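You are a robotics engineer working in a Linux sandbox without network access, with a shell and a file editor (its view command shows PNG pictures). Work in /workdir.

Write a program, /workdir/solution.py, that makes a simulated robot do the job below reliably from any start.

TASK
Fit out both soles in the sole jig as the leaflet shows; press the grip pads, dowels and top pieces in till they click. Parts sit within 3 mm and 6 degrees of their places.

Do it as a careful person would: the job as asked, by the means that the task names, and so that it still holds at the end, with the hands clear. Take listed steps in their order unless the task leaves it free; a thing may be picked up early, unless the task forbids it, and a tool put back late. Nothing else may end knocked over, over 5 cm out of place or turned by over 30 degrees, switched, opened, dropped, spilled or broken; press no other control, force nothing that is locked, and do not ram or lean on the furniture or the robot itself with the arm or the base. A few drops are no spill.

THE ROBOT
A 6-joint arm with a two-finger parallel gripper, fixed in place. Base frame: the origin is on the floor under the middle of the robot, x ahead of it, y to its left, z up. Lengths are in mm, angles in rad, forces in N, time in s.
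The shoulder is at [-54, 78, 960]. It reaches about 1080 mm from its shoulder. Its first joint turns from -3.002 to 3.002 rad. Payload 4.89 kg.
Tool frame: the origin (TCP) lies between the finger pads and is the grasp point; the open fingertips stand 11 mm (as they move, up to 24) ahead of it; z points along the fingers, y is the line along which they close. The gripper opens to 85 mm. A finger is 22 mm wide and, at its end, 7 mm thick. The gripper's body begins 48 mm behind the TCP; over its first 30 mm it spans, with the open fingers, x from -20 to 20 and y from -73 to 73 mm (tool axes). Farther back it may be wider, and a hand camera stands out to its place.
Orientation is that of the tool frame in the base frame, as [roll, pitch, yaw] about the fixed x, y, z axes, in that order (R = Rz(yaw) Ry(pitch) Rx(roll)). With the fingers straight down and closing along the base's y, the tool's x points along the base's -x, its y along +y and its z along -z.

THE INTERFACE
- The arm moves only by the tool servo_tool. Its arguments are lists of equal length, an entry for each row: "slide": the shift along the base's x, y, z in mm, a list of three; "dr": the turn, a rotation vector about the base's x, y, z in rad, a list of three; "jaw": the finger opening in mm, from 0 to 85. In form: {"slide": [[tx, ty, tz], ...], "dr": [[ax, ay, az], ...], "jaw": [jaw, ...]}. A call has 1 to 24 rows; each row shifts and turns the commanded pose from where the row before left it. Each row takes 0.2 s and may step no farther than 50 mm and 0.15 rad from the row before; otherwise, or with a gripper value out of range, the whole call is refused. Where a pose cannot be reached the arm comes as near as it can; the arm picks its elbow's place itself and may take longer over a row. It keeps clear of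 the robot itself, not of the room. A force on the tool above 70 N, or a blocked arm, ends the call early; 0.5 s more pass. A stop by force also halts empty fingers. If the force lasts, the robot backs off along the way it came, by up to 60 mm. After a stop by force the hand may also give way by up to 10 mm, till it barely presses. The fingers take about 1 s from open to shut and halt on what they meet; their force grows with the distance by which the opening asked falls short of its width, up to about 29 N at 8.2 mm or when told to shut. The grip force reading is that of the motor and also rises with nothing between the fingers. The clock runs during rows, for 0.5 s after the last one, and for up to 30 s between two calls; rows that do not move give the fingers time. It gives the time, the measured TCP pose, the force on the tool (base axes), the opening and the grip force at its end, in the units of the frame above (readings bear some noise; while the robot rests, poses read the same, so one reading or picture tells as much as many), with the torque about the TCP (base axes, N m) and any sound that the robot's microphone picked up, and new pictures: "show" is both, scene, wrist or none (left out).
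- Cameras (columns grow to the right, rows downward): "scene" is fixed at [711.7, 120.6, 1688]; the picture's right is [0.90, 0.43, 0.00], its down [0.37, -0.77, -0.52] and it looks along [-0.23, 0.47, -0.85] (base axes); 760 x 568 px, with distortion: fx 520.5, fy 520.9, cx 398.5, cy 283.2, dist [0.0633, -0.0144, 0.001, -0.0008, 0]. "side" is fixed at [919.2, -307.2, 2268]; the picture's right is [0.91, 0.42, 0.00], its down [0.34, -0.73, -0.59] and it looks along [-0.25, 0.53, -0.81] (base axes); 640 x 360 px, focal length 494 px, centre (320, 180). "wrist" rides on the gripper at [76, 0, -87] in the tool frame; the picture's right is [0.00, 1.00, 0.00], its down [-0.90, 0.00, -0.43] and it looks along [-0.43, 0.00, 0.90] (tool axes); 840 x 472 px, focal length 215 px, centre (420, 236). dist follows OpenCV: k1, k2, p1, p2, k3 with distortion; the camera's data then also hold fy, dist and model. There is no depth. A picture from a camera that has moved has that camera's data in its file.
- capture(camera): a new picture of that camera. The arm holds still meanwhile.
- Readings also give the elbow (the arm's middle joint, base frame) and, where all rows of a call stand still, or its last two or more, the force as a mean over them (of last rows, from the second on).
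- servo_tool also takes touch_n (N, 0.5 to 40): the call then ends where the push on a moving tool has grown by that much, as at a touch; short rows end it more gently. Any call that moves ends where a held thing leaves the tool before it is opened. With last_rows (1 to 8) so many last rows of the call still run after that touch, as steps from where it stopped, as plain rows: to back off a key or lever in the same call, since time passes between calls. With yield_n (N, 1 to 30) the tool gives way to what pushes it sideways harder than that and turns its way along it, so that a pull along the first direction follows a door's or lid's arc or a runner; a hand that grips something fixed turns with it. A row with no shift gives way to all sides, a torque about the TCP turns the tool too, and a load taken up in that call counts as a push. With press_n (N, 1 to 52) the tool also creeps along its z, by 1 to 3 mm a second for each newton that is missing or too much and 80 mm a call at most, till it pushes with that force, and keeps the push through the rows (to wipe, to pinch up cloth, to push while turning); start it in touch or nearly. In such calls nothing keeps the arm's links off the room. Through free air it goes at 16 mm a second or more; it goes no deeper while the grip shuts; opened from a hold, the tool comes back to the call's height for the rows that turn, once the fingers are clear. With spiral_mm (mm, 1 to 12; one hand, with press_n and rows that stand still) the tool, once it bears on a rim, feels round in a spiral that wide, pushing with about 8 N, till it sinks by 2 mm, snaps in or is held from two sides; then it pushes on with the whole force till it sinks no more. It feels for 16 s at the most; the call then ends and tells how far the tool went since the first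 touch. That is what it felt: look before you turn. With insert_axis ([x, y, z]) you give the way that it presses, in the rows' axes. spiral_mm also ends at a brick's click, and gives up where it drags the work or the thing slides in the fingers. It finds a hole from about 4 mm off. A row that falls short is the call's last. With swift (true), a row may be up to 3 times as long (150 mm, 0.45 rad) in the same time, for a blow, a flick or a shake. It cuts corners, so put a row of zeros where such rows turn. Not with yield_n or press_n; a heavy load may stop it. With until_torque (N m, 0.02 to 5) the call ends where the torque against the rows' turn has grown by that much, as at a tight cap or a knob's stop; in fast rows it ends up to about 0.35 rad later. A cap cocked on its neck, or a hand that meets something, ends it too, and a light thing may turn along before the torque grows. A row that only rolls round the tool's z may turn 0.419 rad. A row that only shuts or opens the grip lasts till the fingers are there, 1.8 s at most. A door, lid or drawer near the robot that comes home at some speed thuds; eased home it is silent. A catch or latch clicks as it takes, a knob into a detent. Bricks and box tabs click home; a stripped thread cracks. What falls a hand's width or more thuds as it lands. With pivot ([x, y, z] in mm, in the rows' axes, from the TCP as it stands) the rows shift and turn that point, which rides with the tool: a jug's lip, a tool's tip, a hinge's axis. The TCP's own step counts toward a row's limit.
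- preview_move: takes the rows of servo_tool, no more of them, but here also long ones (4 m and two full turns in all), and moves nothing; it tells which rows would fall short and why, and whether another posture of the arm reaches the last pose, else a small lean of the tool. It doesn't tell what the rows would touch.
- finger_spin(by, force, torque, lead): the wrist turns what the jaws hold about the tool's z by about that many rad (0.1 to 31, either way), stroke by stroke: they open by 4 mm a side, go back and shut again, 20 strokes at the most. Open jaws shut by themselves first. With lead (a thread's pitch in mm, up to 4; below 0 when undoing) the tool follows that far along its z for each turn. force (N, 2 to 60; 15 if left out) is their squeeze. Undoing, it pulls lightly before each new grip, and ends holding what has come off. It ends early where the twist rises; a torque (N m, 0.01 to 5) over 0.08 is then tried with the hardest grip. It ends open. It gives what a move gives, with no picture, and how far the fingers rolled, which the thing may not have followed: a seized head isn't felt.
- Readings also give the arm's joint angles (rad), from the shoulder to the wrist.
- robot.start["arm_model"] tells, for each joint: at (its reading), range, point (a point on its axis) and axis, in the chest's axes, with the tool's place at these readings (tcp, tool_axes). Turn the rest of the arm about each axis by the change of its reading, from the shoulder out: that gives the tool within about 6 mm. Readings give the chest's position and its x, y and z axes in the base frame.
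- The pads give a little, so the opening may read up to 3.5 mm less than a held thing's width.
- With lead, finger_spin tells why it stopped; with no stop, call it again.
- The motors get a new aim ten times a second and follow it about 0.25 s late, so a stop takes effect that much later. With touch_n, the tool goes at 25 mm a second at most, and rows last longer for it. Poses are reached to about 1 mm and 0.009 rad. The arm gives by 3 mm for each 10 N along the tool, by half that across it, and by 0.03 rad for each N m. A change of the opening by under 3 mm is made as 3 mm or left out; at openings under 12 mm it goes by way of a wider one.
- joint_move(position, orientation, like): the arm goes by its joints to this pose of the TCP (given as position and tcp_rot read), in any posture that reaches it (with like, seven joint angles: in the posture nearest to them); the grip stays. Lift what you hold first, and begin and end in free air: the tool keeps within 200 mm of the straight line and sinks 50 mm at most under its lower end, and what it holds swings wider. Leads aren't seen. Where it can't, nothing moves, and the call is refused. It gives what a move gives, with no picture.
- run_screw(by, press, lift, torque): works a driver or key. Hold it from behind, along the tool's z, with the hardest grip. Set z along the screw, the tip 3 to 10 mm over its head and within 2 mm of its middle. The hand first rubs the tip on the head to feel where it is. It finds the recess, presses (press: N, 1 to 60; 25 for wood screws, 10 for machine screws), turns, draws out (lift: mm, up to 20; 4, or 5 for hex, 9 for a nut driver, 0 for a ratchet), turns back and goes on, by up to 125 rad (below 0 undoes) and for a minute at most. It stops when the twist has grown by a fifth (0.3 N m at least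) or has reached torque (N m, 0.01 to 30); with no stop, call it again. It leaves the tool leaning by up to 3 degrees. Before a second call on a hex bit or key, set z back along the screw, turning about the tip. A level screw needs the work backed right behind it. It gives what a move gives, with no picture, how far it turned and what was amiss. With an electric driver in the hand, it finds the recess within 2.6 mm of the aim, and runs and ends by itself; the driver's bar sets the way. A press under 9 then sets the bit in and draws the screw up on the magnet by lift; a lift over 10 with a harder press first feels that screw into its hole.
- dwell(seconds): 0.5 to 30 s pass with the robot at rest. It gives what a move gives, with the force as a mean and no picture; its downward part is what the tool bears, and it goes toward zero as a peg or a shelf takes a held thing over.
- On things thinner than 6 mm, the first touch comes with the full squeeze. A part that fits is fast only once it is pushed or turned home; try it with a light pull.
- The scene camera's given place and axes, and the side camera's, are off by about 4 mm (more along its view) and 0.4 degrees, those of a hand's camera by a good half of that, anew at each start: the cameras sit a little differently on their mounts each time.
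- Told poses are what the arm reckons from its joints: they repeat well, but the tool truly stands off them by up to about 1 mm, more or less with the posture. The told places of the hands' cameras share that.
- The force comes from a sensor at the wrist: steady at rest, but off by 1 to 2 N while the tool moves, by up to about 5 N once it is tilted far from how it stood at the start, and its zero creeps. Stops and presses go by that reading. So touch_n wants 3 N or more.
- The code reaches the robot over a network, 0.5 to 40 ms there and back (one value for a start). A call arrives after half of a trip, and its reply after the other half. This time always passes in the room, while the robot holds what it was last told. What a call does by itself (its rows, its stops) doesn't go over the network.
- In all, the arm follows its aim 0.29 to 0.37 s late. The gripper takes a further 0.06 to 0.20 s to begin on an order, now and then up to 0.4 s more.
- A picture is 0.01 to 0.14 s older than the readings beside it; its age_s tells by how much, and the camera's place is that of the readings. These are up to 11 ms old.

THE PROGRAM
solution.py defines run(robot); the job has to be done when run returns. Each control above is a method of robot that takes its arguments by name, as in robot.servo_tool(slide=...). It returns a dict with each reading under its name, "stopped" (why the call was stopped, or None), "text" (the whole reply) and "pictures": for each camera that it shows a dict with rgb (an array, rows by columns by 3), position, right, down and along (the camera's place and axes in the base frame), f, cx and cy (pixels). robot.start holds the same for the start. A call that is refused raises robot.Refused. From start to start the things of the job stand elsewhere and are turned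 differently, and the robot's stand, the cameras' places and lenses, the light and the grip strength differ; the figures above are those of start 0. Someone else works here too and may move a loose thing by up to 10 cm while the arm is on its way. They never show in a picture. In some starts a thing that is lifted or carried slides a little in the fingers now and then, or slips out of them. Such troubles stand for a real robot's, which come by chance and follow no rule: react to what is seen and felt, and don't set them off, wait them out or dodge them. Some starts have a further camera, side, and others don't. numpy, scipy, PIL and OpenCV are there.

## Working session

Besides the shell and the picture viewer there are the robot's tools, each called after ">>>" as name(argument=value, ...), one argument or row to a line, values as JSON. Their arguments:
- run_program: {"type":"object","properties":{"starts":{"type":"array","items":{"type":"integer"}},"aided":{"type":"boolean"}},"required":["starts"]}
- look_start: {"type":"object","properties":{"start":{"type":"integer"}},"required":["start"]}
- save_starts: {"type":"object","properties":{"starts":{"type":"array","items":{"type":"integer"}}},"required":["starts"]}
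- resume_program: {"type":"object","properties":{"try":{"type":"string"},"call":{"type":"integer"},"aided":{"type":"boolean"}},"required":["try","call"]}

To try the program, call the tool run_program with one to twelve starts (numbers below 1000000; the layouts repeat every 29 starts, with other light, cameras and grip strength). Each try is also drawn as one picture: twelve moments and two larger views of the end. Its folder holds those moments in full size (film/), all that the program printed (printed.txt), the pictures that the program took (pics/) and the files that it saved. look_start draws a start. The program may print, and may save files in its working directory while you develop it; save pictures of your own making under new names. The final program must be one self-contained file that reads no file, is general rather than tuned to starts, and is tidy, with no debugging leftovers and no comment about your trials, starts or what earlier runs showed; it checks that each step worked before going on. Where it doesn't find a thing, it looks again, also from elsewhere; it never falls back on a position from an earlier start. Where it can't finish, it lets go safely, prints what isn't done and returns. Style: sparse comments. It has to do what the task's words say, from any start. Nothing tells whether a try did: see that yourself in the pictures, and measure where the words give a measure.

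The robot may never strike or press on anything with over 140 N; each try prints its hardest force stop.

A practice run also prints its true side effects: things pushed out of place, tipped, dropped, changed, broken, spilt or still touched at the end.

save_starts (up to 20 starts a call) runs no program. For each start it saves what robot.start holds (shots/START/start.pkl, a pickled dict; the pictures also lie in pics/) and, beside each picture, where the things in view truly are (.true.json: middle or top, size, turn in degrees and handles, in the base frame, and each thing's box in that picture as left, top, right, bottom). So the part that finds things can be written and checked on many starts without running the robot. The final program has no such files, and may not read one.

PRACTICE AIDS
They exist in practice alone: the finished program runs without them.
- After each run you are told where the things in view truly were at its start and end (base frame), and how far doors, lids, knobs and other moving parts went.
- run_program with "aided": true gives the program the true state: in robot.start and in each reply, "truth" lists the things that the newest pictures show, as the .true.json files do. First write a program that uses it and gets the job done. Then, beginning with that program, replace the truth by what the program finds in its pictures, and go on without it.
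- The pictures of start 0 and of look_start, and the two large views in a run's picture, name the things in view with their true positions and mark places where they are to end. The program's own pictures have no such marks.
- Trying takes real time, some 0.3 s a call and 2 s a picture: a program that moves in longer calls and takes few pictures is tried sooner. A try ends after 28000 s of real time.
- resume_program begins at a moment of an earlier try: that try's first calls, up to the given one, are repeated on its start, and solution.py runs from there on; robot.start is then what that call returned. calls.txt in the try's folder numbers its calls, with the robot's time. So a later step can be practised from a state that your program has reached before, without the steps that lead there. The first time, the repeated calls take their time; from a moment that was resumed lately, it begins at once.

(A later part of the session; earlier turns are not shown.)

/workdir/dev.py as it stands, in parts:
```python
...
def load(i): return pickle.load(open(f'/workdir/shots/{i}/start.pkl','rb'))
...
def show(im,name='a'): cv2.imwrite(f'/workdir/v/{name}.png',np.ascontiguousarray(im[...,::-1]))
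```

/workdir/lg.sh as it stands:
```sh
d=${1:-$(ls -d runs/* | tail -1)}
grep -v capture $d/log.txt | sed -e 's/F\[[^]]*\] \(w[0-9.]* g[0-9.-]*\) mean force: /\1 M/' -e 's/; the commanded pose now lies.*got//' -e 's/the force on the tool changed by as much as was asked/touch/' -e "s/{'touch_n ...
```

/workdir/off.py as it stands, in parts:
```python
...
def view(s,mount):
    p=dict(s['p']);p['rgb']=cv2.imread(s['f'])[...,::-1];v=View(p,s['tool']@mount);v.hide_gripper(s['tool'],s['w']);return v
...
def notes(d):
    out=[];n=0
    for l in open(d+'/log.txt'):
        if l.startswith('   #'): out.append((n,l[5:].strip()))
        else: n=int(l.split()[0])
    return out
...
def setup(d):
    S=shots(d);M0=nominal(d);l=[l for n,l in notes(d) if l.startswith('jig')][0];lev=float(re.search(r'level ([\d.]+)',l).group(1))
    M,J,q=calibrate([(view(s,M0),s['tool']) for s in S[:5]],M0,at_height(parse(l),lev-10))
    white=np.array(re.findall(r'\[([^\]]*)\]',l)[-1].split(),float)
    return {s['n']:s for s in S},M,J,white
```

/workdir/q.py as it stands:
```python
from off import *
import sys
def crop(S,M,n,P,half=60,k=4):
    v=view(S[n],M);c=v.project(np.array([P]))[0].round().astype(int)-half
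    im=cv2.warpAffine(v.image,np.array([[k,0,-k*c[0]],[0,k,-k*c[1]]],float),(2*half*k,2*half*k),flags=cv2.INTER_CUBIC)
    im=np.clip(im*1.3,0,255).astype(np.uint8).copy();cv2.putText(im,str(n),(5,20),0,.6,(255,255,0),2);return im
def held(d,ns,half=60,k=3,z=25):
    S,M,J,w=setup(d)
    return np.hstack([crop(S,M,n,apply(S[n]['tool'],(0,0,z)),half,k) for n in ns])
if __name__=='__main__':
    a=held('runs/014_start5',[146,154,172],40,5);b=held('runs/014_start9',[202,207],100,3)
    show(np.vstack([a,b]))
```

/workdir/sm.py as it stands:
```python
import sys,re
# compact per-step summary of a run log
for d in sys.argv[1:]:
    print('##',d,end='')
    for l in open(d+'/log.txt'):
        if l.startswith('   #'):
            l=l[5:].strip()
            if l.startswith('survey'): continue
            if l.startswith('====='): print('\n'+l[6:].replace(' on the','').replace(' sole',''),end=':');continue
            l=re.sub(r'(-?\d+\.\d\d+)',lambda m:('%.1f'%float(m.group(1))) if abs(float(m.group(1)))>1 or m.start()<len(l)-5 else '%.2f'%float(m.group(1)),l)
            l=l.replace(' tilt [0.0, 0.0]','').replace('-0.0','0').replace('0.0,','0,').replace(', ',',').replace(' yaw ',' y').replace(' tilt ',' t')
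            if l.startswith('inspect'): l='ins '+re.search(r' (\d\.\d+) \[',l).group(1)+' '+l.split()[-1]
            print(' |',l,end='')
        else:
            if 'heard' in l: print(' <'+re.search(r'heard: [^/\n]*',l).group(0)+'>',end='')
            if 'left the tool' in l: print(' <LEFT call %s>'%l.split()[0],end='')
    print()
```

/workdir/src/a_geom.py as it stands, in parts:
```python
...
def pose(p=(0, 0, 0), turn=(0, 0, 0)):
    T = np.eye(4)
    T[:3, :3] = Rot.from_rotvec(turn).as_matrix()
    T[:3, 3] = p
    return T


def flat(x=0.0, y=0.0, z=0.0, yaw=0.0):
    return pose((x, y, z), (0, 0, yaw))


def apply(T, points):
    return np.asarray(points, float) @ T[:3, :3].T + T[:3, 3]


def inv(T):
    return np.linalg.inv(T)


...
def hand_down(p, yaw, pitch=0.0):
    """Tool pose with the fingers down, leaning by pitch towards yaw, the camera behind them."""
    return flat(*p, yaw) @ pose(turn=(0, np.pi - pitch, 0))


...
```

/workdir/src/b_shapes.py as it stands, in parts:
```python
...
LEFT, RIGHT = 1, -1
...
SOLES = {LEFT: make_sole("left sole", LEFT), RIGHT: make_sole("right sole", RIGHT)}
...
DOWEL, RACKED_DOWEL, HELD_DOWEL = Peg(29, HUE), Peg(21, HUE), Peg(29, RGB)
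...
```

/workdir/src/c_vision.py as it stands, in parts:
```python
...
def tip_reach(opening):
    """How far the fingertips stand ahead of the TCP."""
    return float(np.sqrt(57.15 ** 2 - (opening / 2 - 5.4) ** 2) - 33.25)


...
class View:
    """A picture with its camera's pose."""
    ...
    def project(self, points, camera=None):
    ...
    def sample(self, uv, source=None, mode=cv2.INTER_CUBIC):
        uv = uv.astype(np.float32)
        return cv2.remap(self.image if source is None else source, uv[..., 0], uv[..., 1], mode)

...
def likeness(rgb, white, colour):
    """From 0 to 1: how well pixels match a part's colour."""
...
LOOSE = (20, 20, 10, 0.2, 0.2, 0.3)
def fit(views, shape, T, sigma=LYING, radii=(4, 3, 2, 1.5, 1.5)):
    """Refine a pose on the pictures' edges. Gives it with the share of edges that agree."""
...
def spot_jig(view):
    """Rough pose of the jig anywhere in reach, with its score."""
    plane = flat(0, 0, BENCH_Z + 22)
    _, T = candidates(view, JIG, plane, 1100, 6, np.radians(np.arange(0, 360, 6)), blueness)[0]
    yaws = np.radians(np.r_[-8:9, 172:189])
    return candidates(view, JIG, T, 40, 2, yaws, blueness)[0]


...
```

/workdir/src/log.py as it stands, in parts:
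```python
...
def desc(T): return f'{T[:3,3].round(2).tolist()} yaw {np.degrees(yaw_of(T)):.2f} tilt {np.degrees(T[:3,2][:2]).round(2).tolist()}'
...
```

>>> run_program(
  starts=[5,7,10],
  aided=true,
)

```text
start 5: the program ran to its end; ended at 460 s after 309 calls; force stops 0; side effects: dowel l1 on the floor; picture: runs/015_start5/film.png
truly, at the start (base frame, mm): left sole middle [266.0, 807.0, 767.0], turned 37.0 degrees; dark heel lift middle [644.0, 446.0, 763.0], turned 38.0 degrees; pale heel lift middle [522.0, 468.0, 763.0], turned 38.0 degrees; tan heel lift middle [708.0, 496.0, 763.0], turned 38.0 degrees; right sole middle [195.0, 901.0, 767.0], turned 37.0 degrees; dark heel lift middle [652.0, 569.0, 763.0], turned 38.0 degrees; pale heel lift middle [700.0, 373.0, 763.0], turned 38.0 degrees; tan heel lift middle [579.0, 395.0, 763.0], turned 38.0 degrees; heel dowel middle [738.0, 427.0, 763.0], turned -52.0 degrees; heel dowel middle [768.0, 450.0, 763.0], turned -52.0 degrees; rubber top piece middle [635.0, 323.0, 764.0], turned 38.0 degrees; grip pad middle [738.0, 595.0, 760.0], turned -52.0 degrees; heel dowel middle [761.0, 396.0, 763.0], turned -52.0 degrees; heel dowel middle [791.0, 420.0, 763.0], turned -52.0 degrees; rubber top piece middle [587.0, 518.0, 764.0], turned 38.0 degrees; grip pad middle [812.0, 500.0, 760.0], turned -52.0 degrees
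truly, at the end (base frame, mm): left sole middle [431.0, 744.0, 767.0], turned 45.0 degrees; dark heel lift middle [644.0, 446.0, 763.0], turned 38.0 degrees; pale heel lift middle [522.0, 468.0, 763.0], turned 38.0 degrees; tan heel lift middle [708.0, 496.0, 763.0], turned 38.0 degrees; right sole middle [526.0, 652.0, 767.0], turned 45.0 degrees; dark heel lift middle [652.0, 569.0, 763.0], turned 38.0 degrees; pale heel lift middle [700.0, 373.0, 763.0], turned 38.0 degrees; tan heel lift middle [579.0, 395.0, 763.0], turned 38.0 degrees; heel dowel middle [515.0, 583.0, 752.0], turned -122.0 degrees; rubber top piece middle [635.0, 323.0, 764.0], turned 38.0 degrees; grip pad middle [566.0, 691.0, 772.0], turned 45.0 degrees; heel dowel middle [377.0, 689.0, 779.0], turned 127.0 degrees; heel dowel middle [359.0, 671.0, 779.0], turned 127.0 degrees; rubber top piece middle [587.0, 518.0, 764.0], turned 38.0 degrees; grip pad middle [470.0, 784.0, 772.0], turned 46.0 degrees; sole rest middle [228.0, 853.0, 751.0], turned -53.0 degrees
dowel on the left sole: a move was stopped; trying again
dowel on the left sole: the grip missed; trying again
dowel on the left sole: a move was stopped; trying again
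dowel on the right sole: the fingers met something; trying again
dowel on the right sole: a move was stopped; trying again
dowel on the right sole: the fingers met something; trying again
Stopped: it was not found. Not done: dowel on the right sole; dowel on the right sole; dark lift on the left sole; dark lift on the right sole; pale lift on the left sole; pale lift on the right sole; tan lift on the left sole; tan lift on the right sole; top piece on the left sole; top piece on the right sole

start 7: the program ran to its end; ended at 219 s after 173 calls; force stops 0; side effects: none; picture: runs/015_start7/film.png
truly, at the start (base frame, mm): left sole middle [110.0, 893.0, 767.0], turned 53.0 degrees; dark heel lift middle [472.0, 433.0, 763.0], turned 45.0 degrees; pale heel lift middle [349.0, 441.0, 763.0], turned 45.0 degrees; tan heel lift middle [530.0, 491.0, 763.0], turned 45.0 degrees; right sole middle [16.0, 964.0, 767.0], turned 53.0 degrees; dark heel lift middle [465.0, 556.0, 763.0], turned 45.0 degrees; pale heel lift middle [537.0, 368.0, 763.0], turned 45.0 degrees; tan heel lift middle [414.0, 375.0, 763.0], turned 45.0 degrees; heel dowel middle [568.0, 426.0, 763.0], turned -45.0 degrees; heel dowel middle [595.0, 453.0, 763.0], turned -45.0 degrees; rubber top piece middle [479.0, 310.0, 764.0], turned 45.0 degrees; grip pad middle [547.0, 593.0, 760.0], turned -45.0 degrees; heel dowel middle [595.0, 399.0, 763.0], turned -45.0 degrees; heel dowel middle [622.0, 426.0, 763.0], turned -45.0 degrees; rubber top piece middle [407.0, 499.0, 764.0], turned 45.0 degrees; grip pad middle [632.0, 508.0, 760.0], turned -45.0 degrees
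truly, at the end (base frame, mm): left sole middle [255.0, 779.0, 767.0], turned 45.0 degrees; dark heel lift middle [472.0, 433.0, 763.0], turned 45.0 degrees; pale heel lift middle [349.0, 441.0, 763.0], turned 45.0 degrees; tan heel lift middle [530.0, 491.0, 763.0], turned 45.0 degrees; right sole middle [349.0, 687.0, 767.0], turned 45.0 degrees; dark heel lift middle [465.0, 556.0, 763.0], turned 45.0 degrees; pale heel lift middle [537.0, 368.0, 763.0], turned 45.0 degrees; tan heel lift middle [414.0, 375.0, 763.0], turned 45.0 degrees; heel dowel middle [421.0, 543.0, 752.0], turned 39.0 degrees; heel dowel middle [595.0, 453.0, 763.0], turned -45.0 degrees; rubber top piece middle [479.0, 310.0, 764.0], turned 45.0 degrees; grip pad middle [294.0, 819.0, 772.0], turned 45.0 degrees; heel dowel middle [595.0, 399.0, 763.0], turned -45.0 degrees; heel dowel middle [622.0, 426.0, 763.0], turned -45.0 degrees; rubber top piece middle [407.0, 499.0, 764.0], turned 45.0 degrees; grip pad middle [389.0, 726.0, 772.0], turned 45.0 degrees
dowel on the left sole: a move was stopped; trying again
dowel on the left sole: there is no room for the fingers; trying again
dowel on the left sole: there is no room for the fingers; trying again
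dowel on the left sole: there is no room for the fingers; trying again
dowel on the left sole: there is no room for the fingers; trying again
dowel on the left sole: there is no room for the fingers; trying again
dowel on the left sole: there is no room for the fingers; trying again
dowel on the left sole: there is no room for the fingers; trying again
Stopped: it would not go in. Not done: dowel on the left sole; dowel on the left sole; dowel on the right sole; dowel on the right sole; dark lift on the left sole; dark lift on the right sole; pale lift on the left sole; pale lift on the right sole; tan lift on the left sole; tan lift on the right sole; top piece on the left sole; top piece on the right sole

start 10: the program ran to its end; ended at 414 s after 323 calls; force stops 0; side effects: none; picture: runs/015_start10/film.png
truly, at the start (base frame, mm): left sole middle [253.0, 817.0, 767.0], turned 49.0 degrees; dark heel lift middle [587.0, 358.0, 763.0], turned 49.0 degrees; pale heel lift middle [464.0, 356.0, 763.0], turned 49.0 degrees; tan heel lift middle [641.0, 420.0, 763.0], turned 49.0 degrees; right sole middle [164.0, 894.0, 767.0], turned 49.0 degrees; dark heel lift middle [571.0, 480.0, 763.0], turned 49.0 degrees; pale heel lift middle [657.0, 298.0, 763.0], turned 49.0 degrees; tan heel lift middle [534.0, 296.0, 763.0], turned 49.0 degrees; heel dowel middle [684.0, 358.0, 763.0], turned -41.0 degrees; heel dowel middle [708.0, 387.0, 763.0], turned -41.0 degrees; rubber top piece middle [603.0, 236.0, 764.0], turned 49.0 degrees; grip pad middle [650.0, 523.0, 760.0], turned -41.0 degrees; heel dowel middle [712.0, 334.0, 763.0], turned -41.0 degrees; heel dowel middle [737.0, 362.0, 763.0], turned -41.0 degrees; rubber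 top piece middle [517.0, 418.0, 764.0], turned 49.0 degrees; grip pad middle [741.0, 445.0, 760.0], turned -41.0 degrees
truly, at the end (base frame, mm): left sole middle [361.0, 674.0, 767.0], turned 45.0 degrees; dark heel lift middle [587.0, 358.0, 763.0], turned 49.0 degrees; pale heel lift middle [464.0, 356.0, 763.0], turned 49.0 degrees; tan heel lift middle [641.0, 420.0, 763.0], turned 49.0 degrees; right sole middle [455.0, 581.0, 767.0], turned 45.0 degrees; dark heel lift middle [571.0, 480.0, 763.0], turned 49.0 degrees; pale heel lift middle [657.0, 298.0, 763.0], turned 49.0 degrees; tan heel lift middle [534.0, 296.0, 763.0], turned 49.0 degrees; heel dowel middle [553.0, 447.0, 752.0], turned 50.0 degrees; heel dowel middle [593.0, 437.0, 752.0], turned 23.0 degrees; rubber top piece middle [603.0, 236.0, 764.0], turned 49.0 degrees; grip pad middle [495.0, 620.0, 772.0], turned 46.0 degrees; heel dowel middle [307.0, 619.0, 779.0], turned 141.0 degrees; heel dowel middle [288.0, 601.0, 779.0], turned 29.0 degrees; rubber top piece middle [517.0, 418.0, 764.0], turned 49.0 degrees; grip pad middle [400.0, 713.0, 772.0], turned 44.0 degrees
right sole: it lies askew in the fingers; trying again
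right sole: it lies askew in the fingers; trying again
grip pad on the left sole: a move was stopped; trying again
grip pad on the right sole: a move was stopped; trying again
dowel on the left sole: a move was stopped; trying again
dowel on the left sole: a move was stopped; trying again
dowel on the right sole: a move was stopped; trying again
dowel on the right sole: there is no room for the fingers; trying again
dowel on the right sole: there is no room for the fingers; trying again
dowel on the right sole: there is no room for the fingers; trying again
dowel on the right sole: there is no room for the fingers; trying again
dowel on the right sole: there is no room for the fingers; trying again
dowel on the right sole: there is no room for the fingers; trying again
dowel on the right sole: there is no room for the fingers; trying again
Stopped: it would not go in. Not done: dowel on the right sole; dowel on the right sole; dark lift on the left sole; dark lift on the right sole; pale lift on the left sole; pale lift on the right sole; tan lift on the left sole; tan lift on the right sole; top piece on the left sole; top piece on the right sole
```

```bash
cd /workdir; cat > sm2.sh <<'E'
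python3 sm.py "$@" | sed -e 's/| ins[^|]*| pregrasp[^|]*//g' -e 's/| jig.*//' -e 's/np.float64//g' -e 's/| hold [^|<]*//g' -e 's/,(0\.[01],\[[^]]*\])//g' -e 's/\(| examine\) [a-z ]* \[[^]]*\] \[[^]]*\] \[[^]]*\]/\1/g' -e 's/\(| err \[[^]]*\]\)[^|<]*/\1 /g' -e 's/| sole [^|]*//g' -e 's/  */ /g' -e 's/\.0\b//g' -e 's/TROUBLE/!!/g' -e 's/ t\[0,0\]//g'
E
sh sm2.sh runs/015_start5 runs/015_start7 runs/015_start10 | grep -E "##|!!" | cut -c1-1250
```

```text
## runs/015_start5 
dowel left: | INJECT 6 12 | !! a move was stopped | hunt [(0.3,[-56,-115]),(0,[-57,-106]),(0,[-45,-115]),(0,[33,-167]),(0,[-106,-185]),(0,[-114,-307]),(0,[-110,-270]),(0,[-114,-297]),(0,[-112,-310]),(0,[-107,-223])] | examine y0.1 t[-4.9,-12.2] 0.6 in jig [ -56.1 -118.6 -3.2] | plan ((1.3),'[4.9,0.3,16] y-180 t[-11.4,0]',8,16) | !! the grip missed | hunt [(0.2,[-56,-115]),(0,[-7,-313]),(0,[-3,-298]),(0,[-5,-307]),(0,[46,-284]),(0,[-168,-273]),(0,[51,7]),(0,[62,5]),(0,[-169,-276]),(0,[-107,-210])] | held [0.9,-0.1,0] y0 0.97 | loose [1.2,-0.7,0] y0 t[1.1,-1.1] 1 | err [0.5,-0.3,9.5] | err [0.5,0.2,5.5] <heard: snap> | err [-1.8,0.1,-2.5] 
dowel left: | INJECT 10 13 | !! a move was stopped | hunt [(0.2,[-57,-114]),(0.2,[-107,10]),(0.2,[-107,17]),(0.2,[-106,4]),(0,[-109,-279]),(0,[-109,-283]),(0,[-65,-115]),(0,[-1,124]),(0,[-112,-294])] | examine y-1 t[-13.3,-5] 0.5 in jig [ -57.1 -114.7 3.6] | held [1.3,0.3,0] y0 1 | loose [1.7,-0.3,0] y0 t[1.1,-1.2] 1 | err [-0.3,-0.1,10.1] | err [-0.2,0,5.7] <heard: snap> | err [-2.2,-0.2,-2.3] 
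dowel right: | ins 0.3 0.47 | hunt [(0.3,[-56,-118]),(0.3,[-57,-113]),(0.2,[-58,-106]),(0,[45,-447]),(0,[-96,-391]),(0,[-171,-277]),(0,[45,-282]),(0,[55,-312]),(0,[-117,-311])] | examine y1.7 t[5.5,-15.4] 0.6 in jig [ -54.3 -118 -6.3] | plan ((2.7),'[-0.2,5.3,16.5] y90 t[0,-11.4]',8,7) | !! the fingers met something | hunt [(0.3,[-106,8]),(0.3,[-104,1]),(0.3,[-106,18]),(0,[-5,-300]),(0,[-169,-274]),(0,[60,4])] | examine y-38 t[-44.4,34.9] 0.9 in jig [-106.3 26 -12.8] | plan ((0.6),'[-21.6,0,2.8] y-180 t[41.9,0]',8,16) | INJECT 3 24 <heard: thud, thud> | !! a move was stopped | hunt [(0.2,[-57,-114]),(0,[-48,-120]),(0,[-112,-293]),(0,[-67,-120]),(0,[2,124]),(0,[-109,-284]),(0,[1,-127]),(0,[-110,-300]),(0,[-109,-273]),(0,[-120,-269])] | examine y-0.4 t[-16.4,-3.7] 0.5 in jig [ -57.9 -113.4 6.8] | ins 0.3 0.49 | hunt [(0.3,[-56,-118]),(0.3,[-57,-113]),(0.2,[-59,-106]),(0,[26,-333]),(0,[-88,-401]),(0,[-170,-280]),(0,[1,-287]),(0,[54,-307])] | examine y1.7 t[3.9,-14.2] 0.6 in jig [ -54.1 -117.8 -6.7] | plan ((4.3),'[-0.2,3.4,17.6] y90 t[0,-5.7]',8,7) | !! the fingers met something | hunt [(0.1,[-55,-114]),(0,[-6,-302]),(0,[-6,-316]),(0,[55,-310]),(0,[27,-336]),(0,[60,4]),(0,[-5,-307]),(0,[-168,-277])] | ins 0.4 0.52 | hunt [(0.3,[-56,-
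## runs/015_start7 
dowel left: | INJECT 5 13 | !! a move was stopped | hunt [(0.3,[-51,-209]),(0,[-37,-335]),(0,[25,-325]),(0,[-142,-338]),(0,[23,-345]),(0,[25,-326]),(0,[39,-1])] | examine y128.8 t[-35.8,44.7] 1 in jig [ -48.5 -203.9 -8.8] | !! there is no room for the fingers | hunt [(0.5,[-25,-453]),(0.5,[14,-413]),(0.4,[14,-452]),(0.4,[-49,-211]),(0.2,[12,-446]),(0.2,[-51,-218]),(0.2,[-26,-453]),(0.2,[13,-411])] | examine y-51.4 t[-35,45] 0.9 in jig [ -48.1 -203.8 -11.2] | !! there is no room for the fingers | hunt [(0.5,[-25,-454]),(0.5,[15,-452]),(0.5,[14,-413]),(0.4,[-51,-212]),(0.3,[-51,-219]),(0.2,[-26,-445]),(0.2,[14,-451]),(0.2,[12,-409])] | examine y-51 t[-35.4,44.9] 1 in jig [ -48.4 -203.9 -10.3] | !! there is no room for the fingers | hunt [(0.4,[14,-413]),(0.4,[14,-453]),(0.4,[-25,-453]),(0.4,[-50,-212]),(0.3,[-51,-219]),(0.2,[-26,-455]),(0.2,[12,-450]),(0.2,[11,-409]),(0.2,[-51,-225])] | examine y-51.4 t[-34.9,44.8] 1 in jig [ -48.3 -204 -10.9] | !! there is no room for the fingers | hunt [(0.4,[-25,-453]),(0.4,[-50,-212]),(0.4,[14,-413]),(0.4,[14,-451]),(0.3,[-52,-219]),(0.2,[-26,-455]),(0.2,[11,-409]),(0.2,[14,-453]),(0.2,[-52,-225])] | examine y-51 t[-35.9,44.7] 0.9 in jig [ -48.6 -204.1 -9.5] | !! there is no room for the fingers
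## runs/015_start10 
right: | held [1.9,-1.8,0] y-1.3 0.19 | loose [0,0,0] y0 0 | !! it lies askew in the fingers | hunt [(0.5,[-155,-2]),(0.4,[-56,-9]),(0.4,[-204,2]),(0.4,[-109,-5]),(0.3,[-250,5]),(0.3,[-17,16])] | examine y44.9 t[-8.5,-7.9] 1 in jig [-155.9 -0.1 4. ] | held [0.8,-0.1,0] y0 0.26 | loose [0,0,0] y0 0 | !! it lies askew in the fingers | hunt [(0.5,[-157,-3]),(0.4,[-57,-8]),(0.4,[-205,2]),(0.4,[-111,-7]),(0.3,[-251,5]),(0.3,[-18,16])] | examine y45 t[-8.2,-8.2] 1 in jig [-156.4 0.3 4.4] | plan ((0.6),'[-35.8,0,6] y-180 t[16.9,0]',54,16) | held [-0.3,0.7,0] y-0.1 0.95 | loose [-0.4,0.7,0.1] y-0.1 t[0,0.1] 0.93 | err [-0.1,0.5,10.9] | err [0.1,0.5,-0.2] | check 0.8 [0.6,0.5,0] y0.1 0.98
grip pad left: <LEFT call 101> | !! a move was stopped | hunt [(0.8,[65,69]),(0.2,[83,-217])] | examine y45.2 t[6.8,-7.8] 1 in jig [56.4 68.4 21.7] | plan ((0.7),'[0,0.2,16.5] y-180',50,16) | held [0.1,0.1,0] y0.9 0.96 | loose [0.1,-0.2,0] y-0.1 t[0.4,-2.7] 0.9 | err [-0.2,-0.4,9] | err [0,-0.3,2.6] <heard: snap > | err [0.7,-0.2,-0.5] | check 0.9 [0.3,-0.3,0.4] y-1.2 1
grip pad right: <LEFT call 137> | !! a move was stopped | hunt [(0.8,[74,-94]),(0.2,[77,72])] | examine y32.9 t[-0.4,0.7] 1 in jig [ 63.8 -91.6 22.5] | held [0.3,0.6,0] y-0.2 0.96 | loose [0,0.8,0.4] y1 t[0.1,2.1] 1 | err [-0.2,-0.5,9.1] | err [-0.6,-0.2,1.6] <heard: snap > | err [0.3,-0.2,0.3] | check 0.9 [0.2,0,0] y1.4 0.99
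dowel left: | INJECT 4 12 | !! a move was stopped | hunt [(0.1,[-26,-237])] | held [0.5,-0.3,0] y0 0.96 | loose [0.5,-0.7,0] y0 t[0.1,-1.1] 0.96 | err [-0.2,0.2,10.5] | err [-0.4,0.2,5.3] <heard: snap> | err [-2.2,0.4,-2.7] 
dowel left: | INJECT 5 14 | !! a move was stopped | hunt [(0.4,[1,-284]),(0.4,[46,-386]),(0.3,[44,-385]),(0.3,[3,-285]),(0.2,[-27,-237]),(0.2,[-9,-276])] | examine y0 t[-0.5,-1.1] 1 in jig [ -4.5 -278.5 14.7] | held [0.3,-0.3,0] y0 1 | loose [0.4,-0.6,0] y0 t[0.3,-0.6] 1 | err [0,0.3,9.6] | err [-0.2,-0.4,4.8] <heard: snap> | err [1.5,-0.2,-4.5] 
dowel right: | INJECT 5 13 | !! a move was stopped | hunt [(0.4,[-9,-271]),(0.4,[-6,-264]),(0.3,[-4,-257])] | examine y-68.4 t[-21.7,53] 1 in jig [ 2.2 -251.6 -11.2] | !! there is no room for the fingers | hunt [(0.4,[-8,-274]),(0.4,[-5,-265]),(0.4,[-2,-258]),(0.3,[-26,-223]),(0.2,[-26,-231]),(0.2,[-26,-240])] | examine y-68.7 t[-21.4,53] 1 in jig [ 2. -251.4 -10.1] | !! there is no room for the fingers | hunt [(0.4,[-5,-266]),(0.3,[-8,-273]),(0.3,[-1,-258]),(0.2,[-26,-232]),(0.2,[-26,-223]),(0.2,[-25,-240])] | examine y-71.3 t[-21.6,52.9] 1 in jig [ 2 -251.4 -10.3] | !! there is no room for the fingers | hunt [(0.3,[-7,-272]),(0.3,[-2,-258]),(0.3,[-5,-267]),(0.2,[-26,-239]),(0.2,[-26,-232])] | examine y91.5 t[-22.1,52.9] 0.9 in jig [ 2.1 -251.3 -10.6] | !! there is no room for the fingers | hunt [(0.4,[-1,-259]),(0.3,[-4,-266]),(0.3,[-7,-273]),(0.3,[-25,-239]),(0.3,[-25,-232]),(0.2,[-26,-223])] | examine y112.5 t[-22.2,52.8] 1 in jig [ 2 -251.5 -9.8] | !! there is no room for the fingers | hunt [(0.3,[-5,-267]),(0.3,[-7,-271]),(0.3,[-2,-259]),(0.2,[-26,-232]),(0.2,[-25,-233])] | examine y116.7 t[-21.9,52.9] 1 in jig [ 2.2 -251.4 -10.1] | !! there is no room for the fingers | hunt [(0.4,[-2,-258]),(0.3,[-7,-274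]),(0.3,[-5,-266]),(
```

```bash
cd /workdir; cat > q2.py <<'E'
from q import *
def after(d,key,i=0,off=0):
    S,M,J,w=setup(d);N=notes(d);n=[n for n,l in N if l.startswith(key)][i];ks=[k for k in S if k<=n];return S,M,J,ks[-1-off]
ims=[]
S,M,J,n=after('runs/015_start5','examine',0,2);ims.append(crop(S,M,n,apply(J,(-56,-115,-10)),65,3))
S,M,J,n=after('runs/015_start7','examine',0,2);ims.append(crop(S,M,n,apply(J,(-48,-210,-10)),65,3))
S,M,J,n=after('runs/015_start10','examine dowel',1,2);ims.append(crop(S,M,n,apply(J,(-10,-260,-10)),65,3))
a=np.hstack(ims)
S,M,J,n=after('runs/015_start10','held',1);b=crop(S,M,n,apply(S[n]['tool'],(0,0,25)),195,1)
S,M,J,n=after('runs/015_start10','held',2);c=crop(S,M,n,apply(S[n]['tool'],(0,0,25)),195,1)
S,M,J,n=after('runs/015_start10','held',3);e=crop(S,M,n,apply(S[n]['tool'],(0,0,25)),195,1)
show(np.vstack([a,np.hstack([b,c,e])]))
E
python3 q2.py
```

```text
(no output)
```

View /workdir/v/a.png

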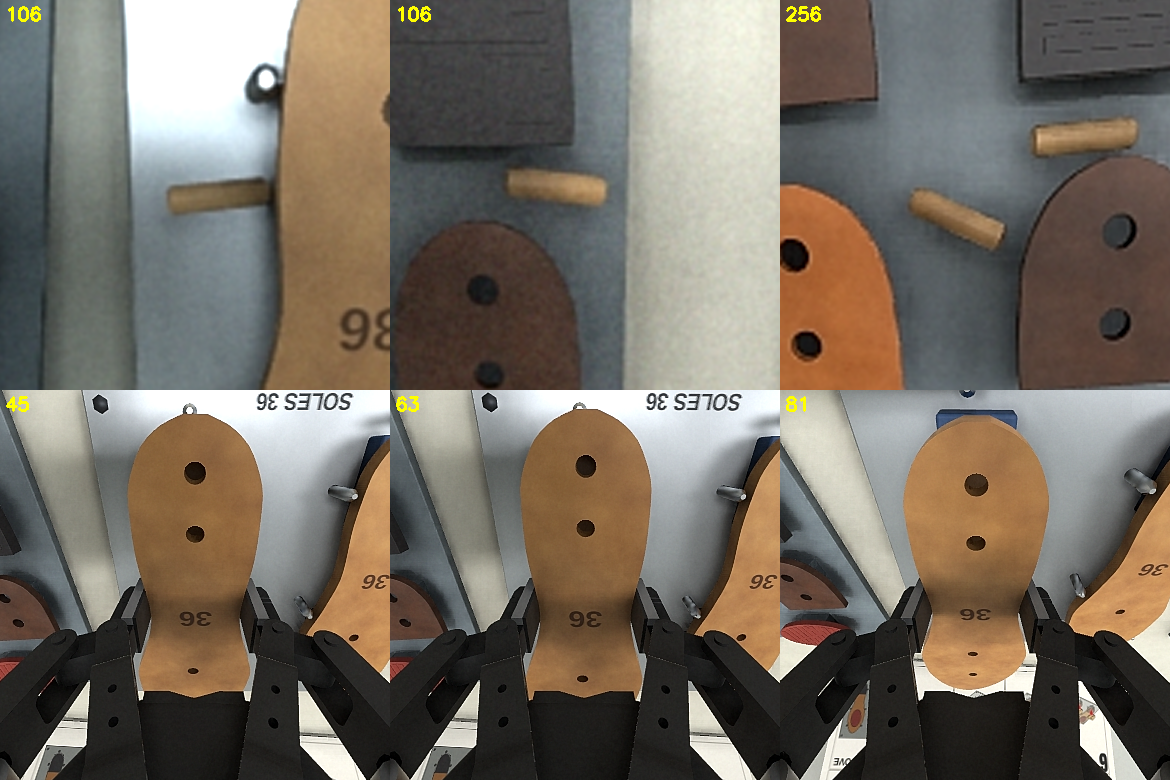

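```bash
cd /workdir; sh lg.sh runs/015_start10 | grep -E -B3 -A0 "left the tool" | grep -v "#" | cut -c1-150; for d in runs/014* runs/012*; do echo -n "$d "; sh lg.sh $d | grep -B1 "# hold" | grep -o "w[0-9.]* g[0-9.]*" | sed -n '1p;3p;5p;9p;15p' | tr '\n' ' '; echo; done; cat > q2.py <<'E'
from q import *
d='runs/015_start10';S,M,J,w=setup(d);N=notes(d)
for n in (45,63):
    v=view(S[n],M);E=S[n]['tool']@inv(flat(-30)@hand_down((0,0,-16),0,0)@flat(z=-tip_reach(54)))
    for a in (0,.08,.16,.25,.35,-.08):
        t=time.time();G=E@pose((-30,0,-5),(0,a,0))@pose((30,0,5));T,s=fit([v],SOLES[RIGHT],G,LOOSE,(12,8,6,4,3,2,1.5,1.5));print(n,a,desc(inv(E)@T),round(s,2),round(time.time()-t,2))
E
python3 q2.py
```

```text
99 t144.4 1r [0.0, 0.0, 0.0] j66.0  -> [741.1, 444.8, 781.9] w65.9 g0.0 M[-0.29, -0.42, 0.23]
100 t146.6 2r [0.0, 0.0, 0.0] j0.0  -> [741.5, 444.8, 782.5] w45.9 g32.3 M[-0.37, -0.39, 1.7]
101 t149.7 14r [-341.1, 270.2, 31.0] j0.0  -> [400.5, 715.6, 812.5] w32.9 g1.1 M[-1.22, 0.42, -0.46] / stopped in row 14: the held thing left the tool
--
135 t191.6 1r [0.0, 0.0, 0.0] j66.0  -> [650.0, 523.1, 782.3] w67.0 g0.0 M[-1.07, -0.53, -0.19]
136 t193.2 2r [0.0, 0.0, 0.0] j0.0  -> [649.9, 523.1, 782.8] w45.9 g32.0 M[-1.16, -0.6, 0.18]
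137 t196.1 14r [-155.0, 96.7, 32.0] j0.0  -> [494.8, 619.8, 814.2] F[0.3, 0.2, 0.6] w28.9 g0.9 stopped in row 13: the held thing left the tool; the co
runs/014_start10 w54.0 g33.1 w45.9 g30.4 w8.1 g33.8 w57.0 g33.6 w50.0 g32.5 
runs/014_start5 w53.7 g39.2 w45.6 g38.5 w8.1 g40.5 
runs/014_start6 w53.6 g31.4 w46.1 g29.9 w8.0 g31.7 w56.8 g31.7 w55.3 g31.3 
runs/014_start7 w54.1 g29.6 w46.4 g29.0 w8.0 g30.1 w57.0 g29.7 w49.9 g28.8 
runs/014_start8 w53.6 g33.7 w46.0 g33.7 w8.1 g33.9 w56.7 g34.0 w55.1 g32.7 
runs/014_start9 w54.0 g33.3 w46.1 g31.8 w7.9 g33.6 w56.9 g33.2 w55.1 g33.1 
runs/012_start2 w54.0 g28.1 w46.5 g27.3 w46.5 g27.3 w8.0 g28.9 w55.2 g28.8 
45 0 [2.2, 0.27, -4.8] yaw -0.00 tilt [7.03, 0.34] 0.98 0.03
45 0.08 [2.2, 0.27, -4.82] yaw -0.00 tilt [7.04, 0.34] 0.98 0.03
45 0.16 [2.2, 0.27, -4.82] yaw -0.00 tilt [7.04, 0.34] 0.98 0.02
45 0.25 [2.2, 0.27, -4.8] yaw -0.00 tilt [7.02, 0.34] 0.98 0.03
45 0.35 [2.2, 0.26, -4.8] yaw -0.01 tilt [7.02, 0.33] 0.98 0.03
45 -0.08 [2.19, 0.27, -4.87] yaw -0.00 tilt [7.08, 0.33] 0.98 0.02
63 0 [0.79, 0.19, -1.03] yaw -0.21 tilt [2.38, 0.22] 0.99 0.02
63 0.08 [0.79, 0.2, -1.02] yaw -0.21 tilt [2.38, 0.23] 0.99 0.02
63 0.16 [0.79, 0.19, -1.02] yaw -0.21 tilt [2.38, 0.22] 0.99 0.02
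63 0.25 [0.79, 0.19, -1.02] yaw -0.21 tilt [2.38, 0.22] 0.99 0.02
63 0.35 [0.96, 0.09, -15.65] yaw 0.55 tilt [18.16, 5.28] 0.18 0.03
63 -0.08 [0.79, 0.19, -1.0] yaw -0.21 tilt [2.37, 0.2] 0.98 0.03
```

```bash
cd /workdir; python3 - <<'E'
import pickle
rec,_=pickle.load(open('runs/015_start10/rec.pkl','rb'));k=rec[100][1]
open('solution.py','w').write(f'''
def run(robot):
    def s(slide,dr,jaw):
        r=robot.servo_tool(slide=slide,dr=dr,jaw=[jaw]*len(slide),show='none')
        print(r['time_s'],r['position'],r['gripper_width'],r['stopped'])
    z=[[0,0,0]]
    s([[0,0,-3]]+z,z*2,66)
    s(z*2,z*2,0)
    s({k['slide']},{k['dr']},0)
    s(z*10,z*10,0)
''')
E
```

```text
(no output)
```

>>> resume_program(
  try="015_start10",
  call=99,
)

```text
start 10: the program ran to its end; ended at 154 s after 4 calls; force stops 0; side effects: grip pad r is still touched; picture: runs/016_start10/film.png
truly, at the start (base frame, mm): left sole middle [253.0, 817.0, 767.0], turned 49.0 degrees; dark heel lift middle [587.0, 358.0, 763.0], turned 49.0 degrees; pale heel lift middle [464.0, 356.0, 763.0], turned 49.0 degrees; tan heel lift middle [641.0, 420.0, 763.0], turned 49.0 degrees; right sole middle [164.0, 894.0, 767.0], turned 49.0 degrees; dark heel lift middle [571.0, 480.0, 763.0], turned 49.0 degrees; pale heel lift middle [657.0, 298.0, 763.0], turned 49.0 degrees; tan heel lift middle [534.0, 296.0, 763.0], turned 49.0 degrees; heel dowel middle [684.0, 358.0, 763.0], turned -41.0 degrees; heel dowel middle [708.0, 387.0, 763.0], turned -41.0 degrees; rubber top piece middle [603.0, 236.0, 764.0], turned 49.0 degrees; grip pad middle [650.0, 523.0, 760.0], turned -41.0 degrees; heel dowel middle [712.0, 334.0, 763.0], turned -41.0 degrees; heel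 dowel middle [737.0, 362.0, 763.0], turned -41.0 degrees; rubber top piece middle [517.0, 418.0, 764.0], turned 49.0 degrees; grip pad middle [741.0, 445.0, 760.0], turned -41.0 degrees
truly, at the end (base frame, mm): left sole middle [362.0, 675.0, 767.0], turned 45.0 degrees; dark heel lift middle [587.0, 358.0, 763.0], turned 49.0 degrees; pale heel lift middle [464.0, 356.0, 763.0], turned 49.0 degrees; tan heel lift middle [641.0, 420.0, 763.0], turned 49.0 degrees; right sole middle [455.0, 581.0, 767.0], turned 45.0 degrees; dark heel lift middle [571.0, 480.0, 763.0], turned 49.0 degrees; pale heel lift middle [657.0, 298.0, 763.0], turned 49.0 degrees; tan heel lift middle [534.0, 296.0, 763.0], turned 49.0 degrees; heel dowel middle [684.0, 358.0, 763.0], turned -41.0 degrees; heel dowel middle [708.0, 387.0, 763.0], turned -41.0 degrees; rubber top piece middle [603.0, 236.0, 764.0], turned 49.0 degrees; grip pad middle [650.0, 523.0, 760.0], turned -41.0 degrees; heel dowel middle [712.0, 334.0, 763.0], turned -41.0 degrees; heel dowel middle [737.0, 362.0, 763.0], turned -41.0 degrees; rubber top piece middle [517.0, 418.0, 764.0], turned 49.0 degrees; grip pad middle [401.0, 716.0, 787.0], turned 44.0 degrees
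145.4 [741.5, 444.5, 778.9] 65.9 None
147.6 [741.5, 444.5, 779.4] 45.9 None
151.0 [400.9, 715.0, 809.5] 45.9 None
153.6 [401.0, 714.9, 809.4] 45.9 None
```

```bash
cd /workdir; sed -i 's/s(\[\[0,0,-3\]\]+z/s([[0,0,-0.01]]+z/' solution.py; grep -n "0.01\]\]+z" solution.py | cut -c1-60
```

```text
7:    s([[0,0,-0.01]]+z,z*2,66)
```

>>> resume_program(
  try="015_start10",
  call=99,
)

```text
start 10: the program ran to its end; ended at 154 s after 4 calls; force stops 0; side effects: grip pad r is still touched; picture: runs/017_start10/film.png
truly, at the start (base frame, mm): left sole middle [253.0, 817.0, 767.0], turned 49.0 degrees; dark heel lift middle [587.0, 358.0, 763.0], turned 49.0 degrees; pale heel lift middle [464.0, 356.0, 763.0], turned 49.0 degrees; tan heel lift middle [641.0, 420.0, 763.0], turned 49.0 degrees; right sole middle [164.0, 894.0, 767.0], turned 49.0 degrees; dark heel lift middle [571.0, 480.0, 763.0], turned 49.0 degrees; pale heel lift middle [657.0, 298.0, 763.0], turned 49.0 degrees; tan heel lift middle [534.0, 296.0, 763.0], turned 49.0 degrees; heel dowel middle [684.0, 358.0, 763.0], turned -41.0 degrees; heel dowel middle [708.0, 387.0, 763.0], turned -41.0 degrees; rubber top piece middle [603.0, 236.0, 764.0], turned 49.0 degrees; grip pad middle [650.0, 523.0, 760.0], turned -41.0 degrees; heel dowel middle [712.0, 334.0, 763.0], turned -41.0 degrees; heel dowel middle [737.0, 362.0, 763.0], turned -41.0 degrees; rubber top piece middle [517.0, 418.0, 764.0], turned 49.0 degrees; grip pad middle [741.0, 445.0, 760.0], turned -41.0 degrees
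truly, at the end (base frame, mm): left sole middle [362.0, 675.0, 767.0], turned 45.0 degrees; dark heel lift middle [587.0, 358.0, 763.0], turned 49.0 degrees; pale heel lift middle [464.0, 356.0, 763.0], turned 49.0 degrees; tan heel lift middle [641.0, 420.0, 763.0], turned 49.0 degrees; right sole middle [455.0, 581.0, 767.0], turned 45.0 degrees; dark heel lift middle [571.0, 480.0, 763.0], turned 49.0 degrees; pale heel lift middle [657.0, 298.0, 763.0], turned 49.0 degrees; tan heel lift middle [534.0, 296.0, 763.0], turned 49.0 degrees; heel dowel middle [684.0, 358.0, 763.0], turned -41.0 degrees; heel dowel middle [708.0, 387.0, 763.0], turned -41.0 degrees; rubber top piece middle [603.0, 236.0, 764.0], turned 49.0 degrees; grip pad middle [650.0, 523.0, 760.0], turned -41.0 degrees; heel dowel middle [712.0, 334.0, 763.0], turned -41.0 degrees; heel dowel middle [737.0, 362.0, 763.0], turned -41.0 degrees; rubber top piece middle [517.0, 418.0, 764.0], turned 49.0 degrees; grip pad middle [400.0, 715.0, 790.0], turned 45.0 degrees
145.4 [741.3, 444.8, 781.9] 65.9 None
147.6 [741.4, 444.8, 782.6] 45.9 None
151.0 [400.4, 715.1, 813.2] 45.9 None
153.6 [400.5, 715.0, 813.1] 45.9 None
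```

```bash
cd /workdir; cat > q2.py <<'E'
from q import *
def lv(rgb,w):
    l=np.log((rgb+4)/(w+4));return np.c_[l[:,0]-l[:,1],l[:,2]-l[:,1],l.mean(1)]
for d,P,Q in (('runs/015_start5',(-56,-125,-10),(-57,-105,-10)),('runs/015_start7',(-49,-206,-10),(-50,-228,-10)),('runs/015_start10',(0,-255,-10),(-8,-275,-10))):
    S,M,J,w=setup(d);N=notes(d);n=[n for n,l in N if l.startswith('examine dowel')][-1 if '10' in d[-3:] else 0];ks=[k for k in S if k<=n][-4:]
    for k in ks[:2]:
        v=view(S[k],M);pts=apply(J,np.linspace(P,Q,8));uv=v.project(pts);c=v.sample(uv[None])[0];print(d[-7:],k,np.median(lv(c,w),0),likeness(c,w,DOWEL.colour).round(1))
# bench edge
for i in range(0,29):
    s=load(i);v=View(s['pictures']['scene']);sc,T=spot_jig(v)
    if T[0,0]<0: T=T@flat(yaw=np.pi)
    xs=np.arange(-300,-150,2.);uv=v.project(apply(T,np.array([[(x,y,-22) for x in xs] for y in range(-120,121,10)])));p=np.median(v.sample(uv),0);g=np.linalg.norm(p[2:]-p[:-2],axis=1);g[xs[1:-1]>-165]=0;print(int(xs[1:-1][g.argmax()]),end=' ')
E
python3 q2.py
```

```text
_start5 104 [ 0.2  -0.25 -0.61] [0.  0.  0.7 0.7 0.6 0.5 0.2 0.1]
_start5 106 [ 0.2  -0.26 -0.61] [0.  0.1 0.8 0.9 0.6 0.7 0.5 0.7]
_start7 104 [ 0.21 -0.24 -0.71] [0.1 0.4 0.7 0.5 0.4 0.2 0.2 0.3]
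_start7 106 [ 0.22 -0.27 -0.5 ] [0.9 0.9 0.8 0.9 0.8 0.7 0.6 0.5]
start10 314 [ 0.24 -0.28 -0.65] [0.8 0.8 0.7 0.6 0.7 0.7 0.8 0.8]
start10 316 [ 0.25 -0.28 -0.62] [0.7 0.8 0.7 0.8 0.8 0.8 0.9 0.8]
-294 -232 -176 -232 -236 -228 -238 -176 -232 -232 -232 -236 -234 -236 -236 -242 -238 -230 -236 -238 -230 -188 -246 -232 -234 -230 -234 -230 -234 
```

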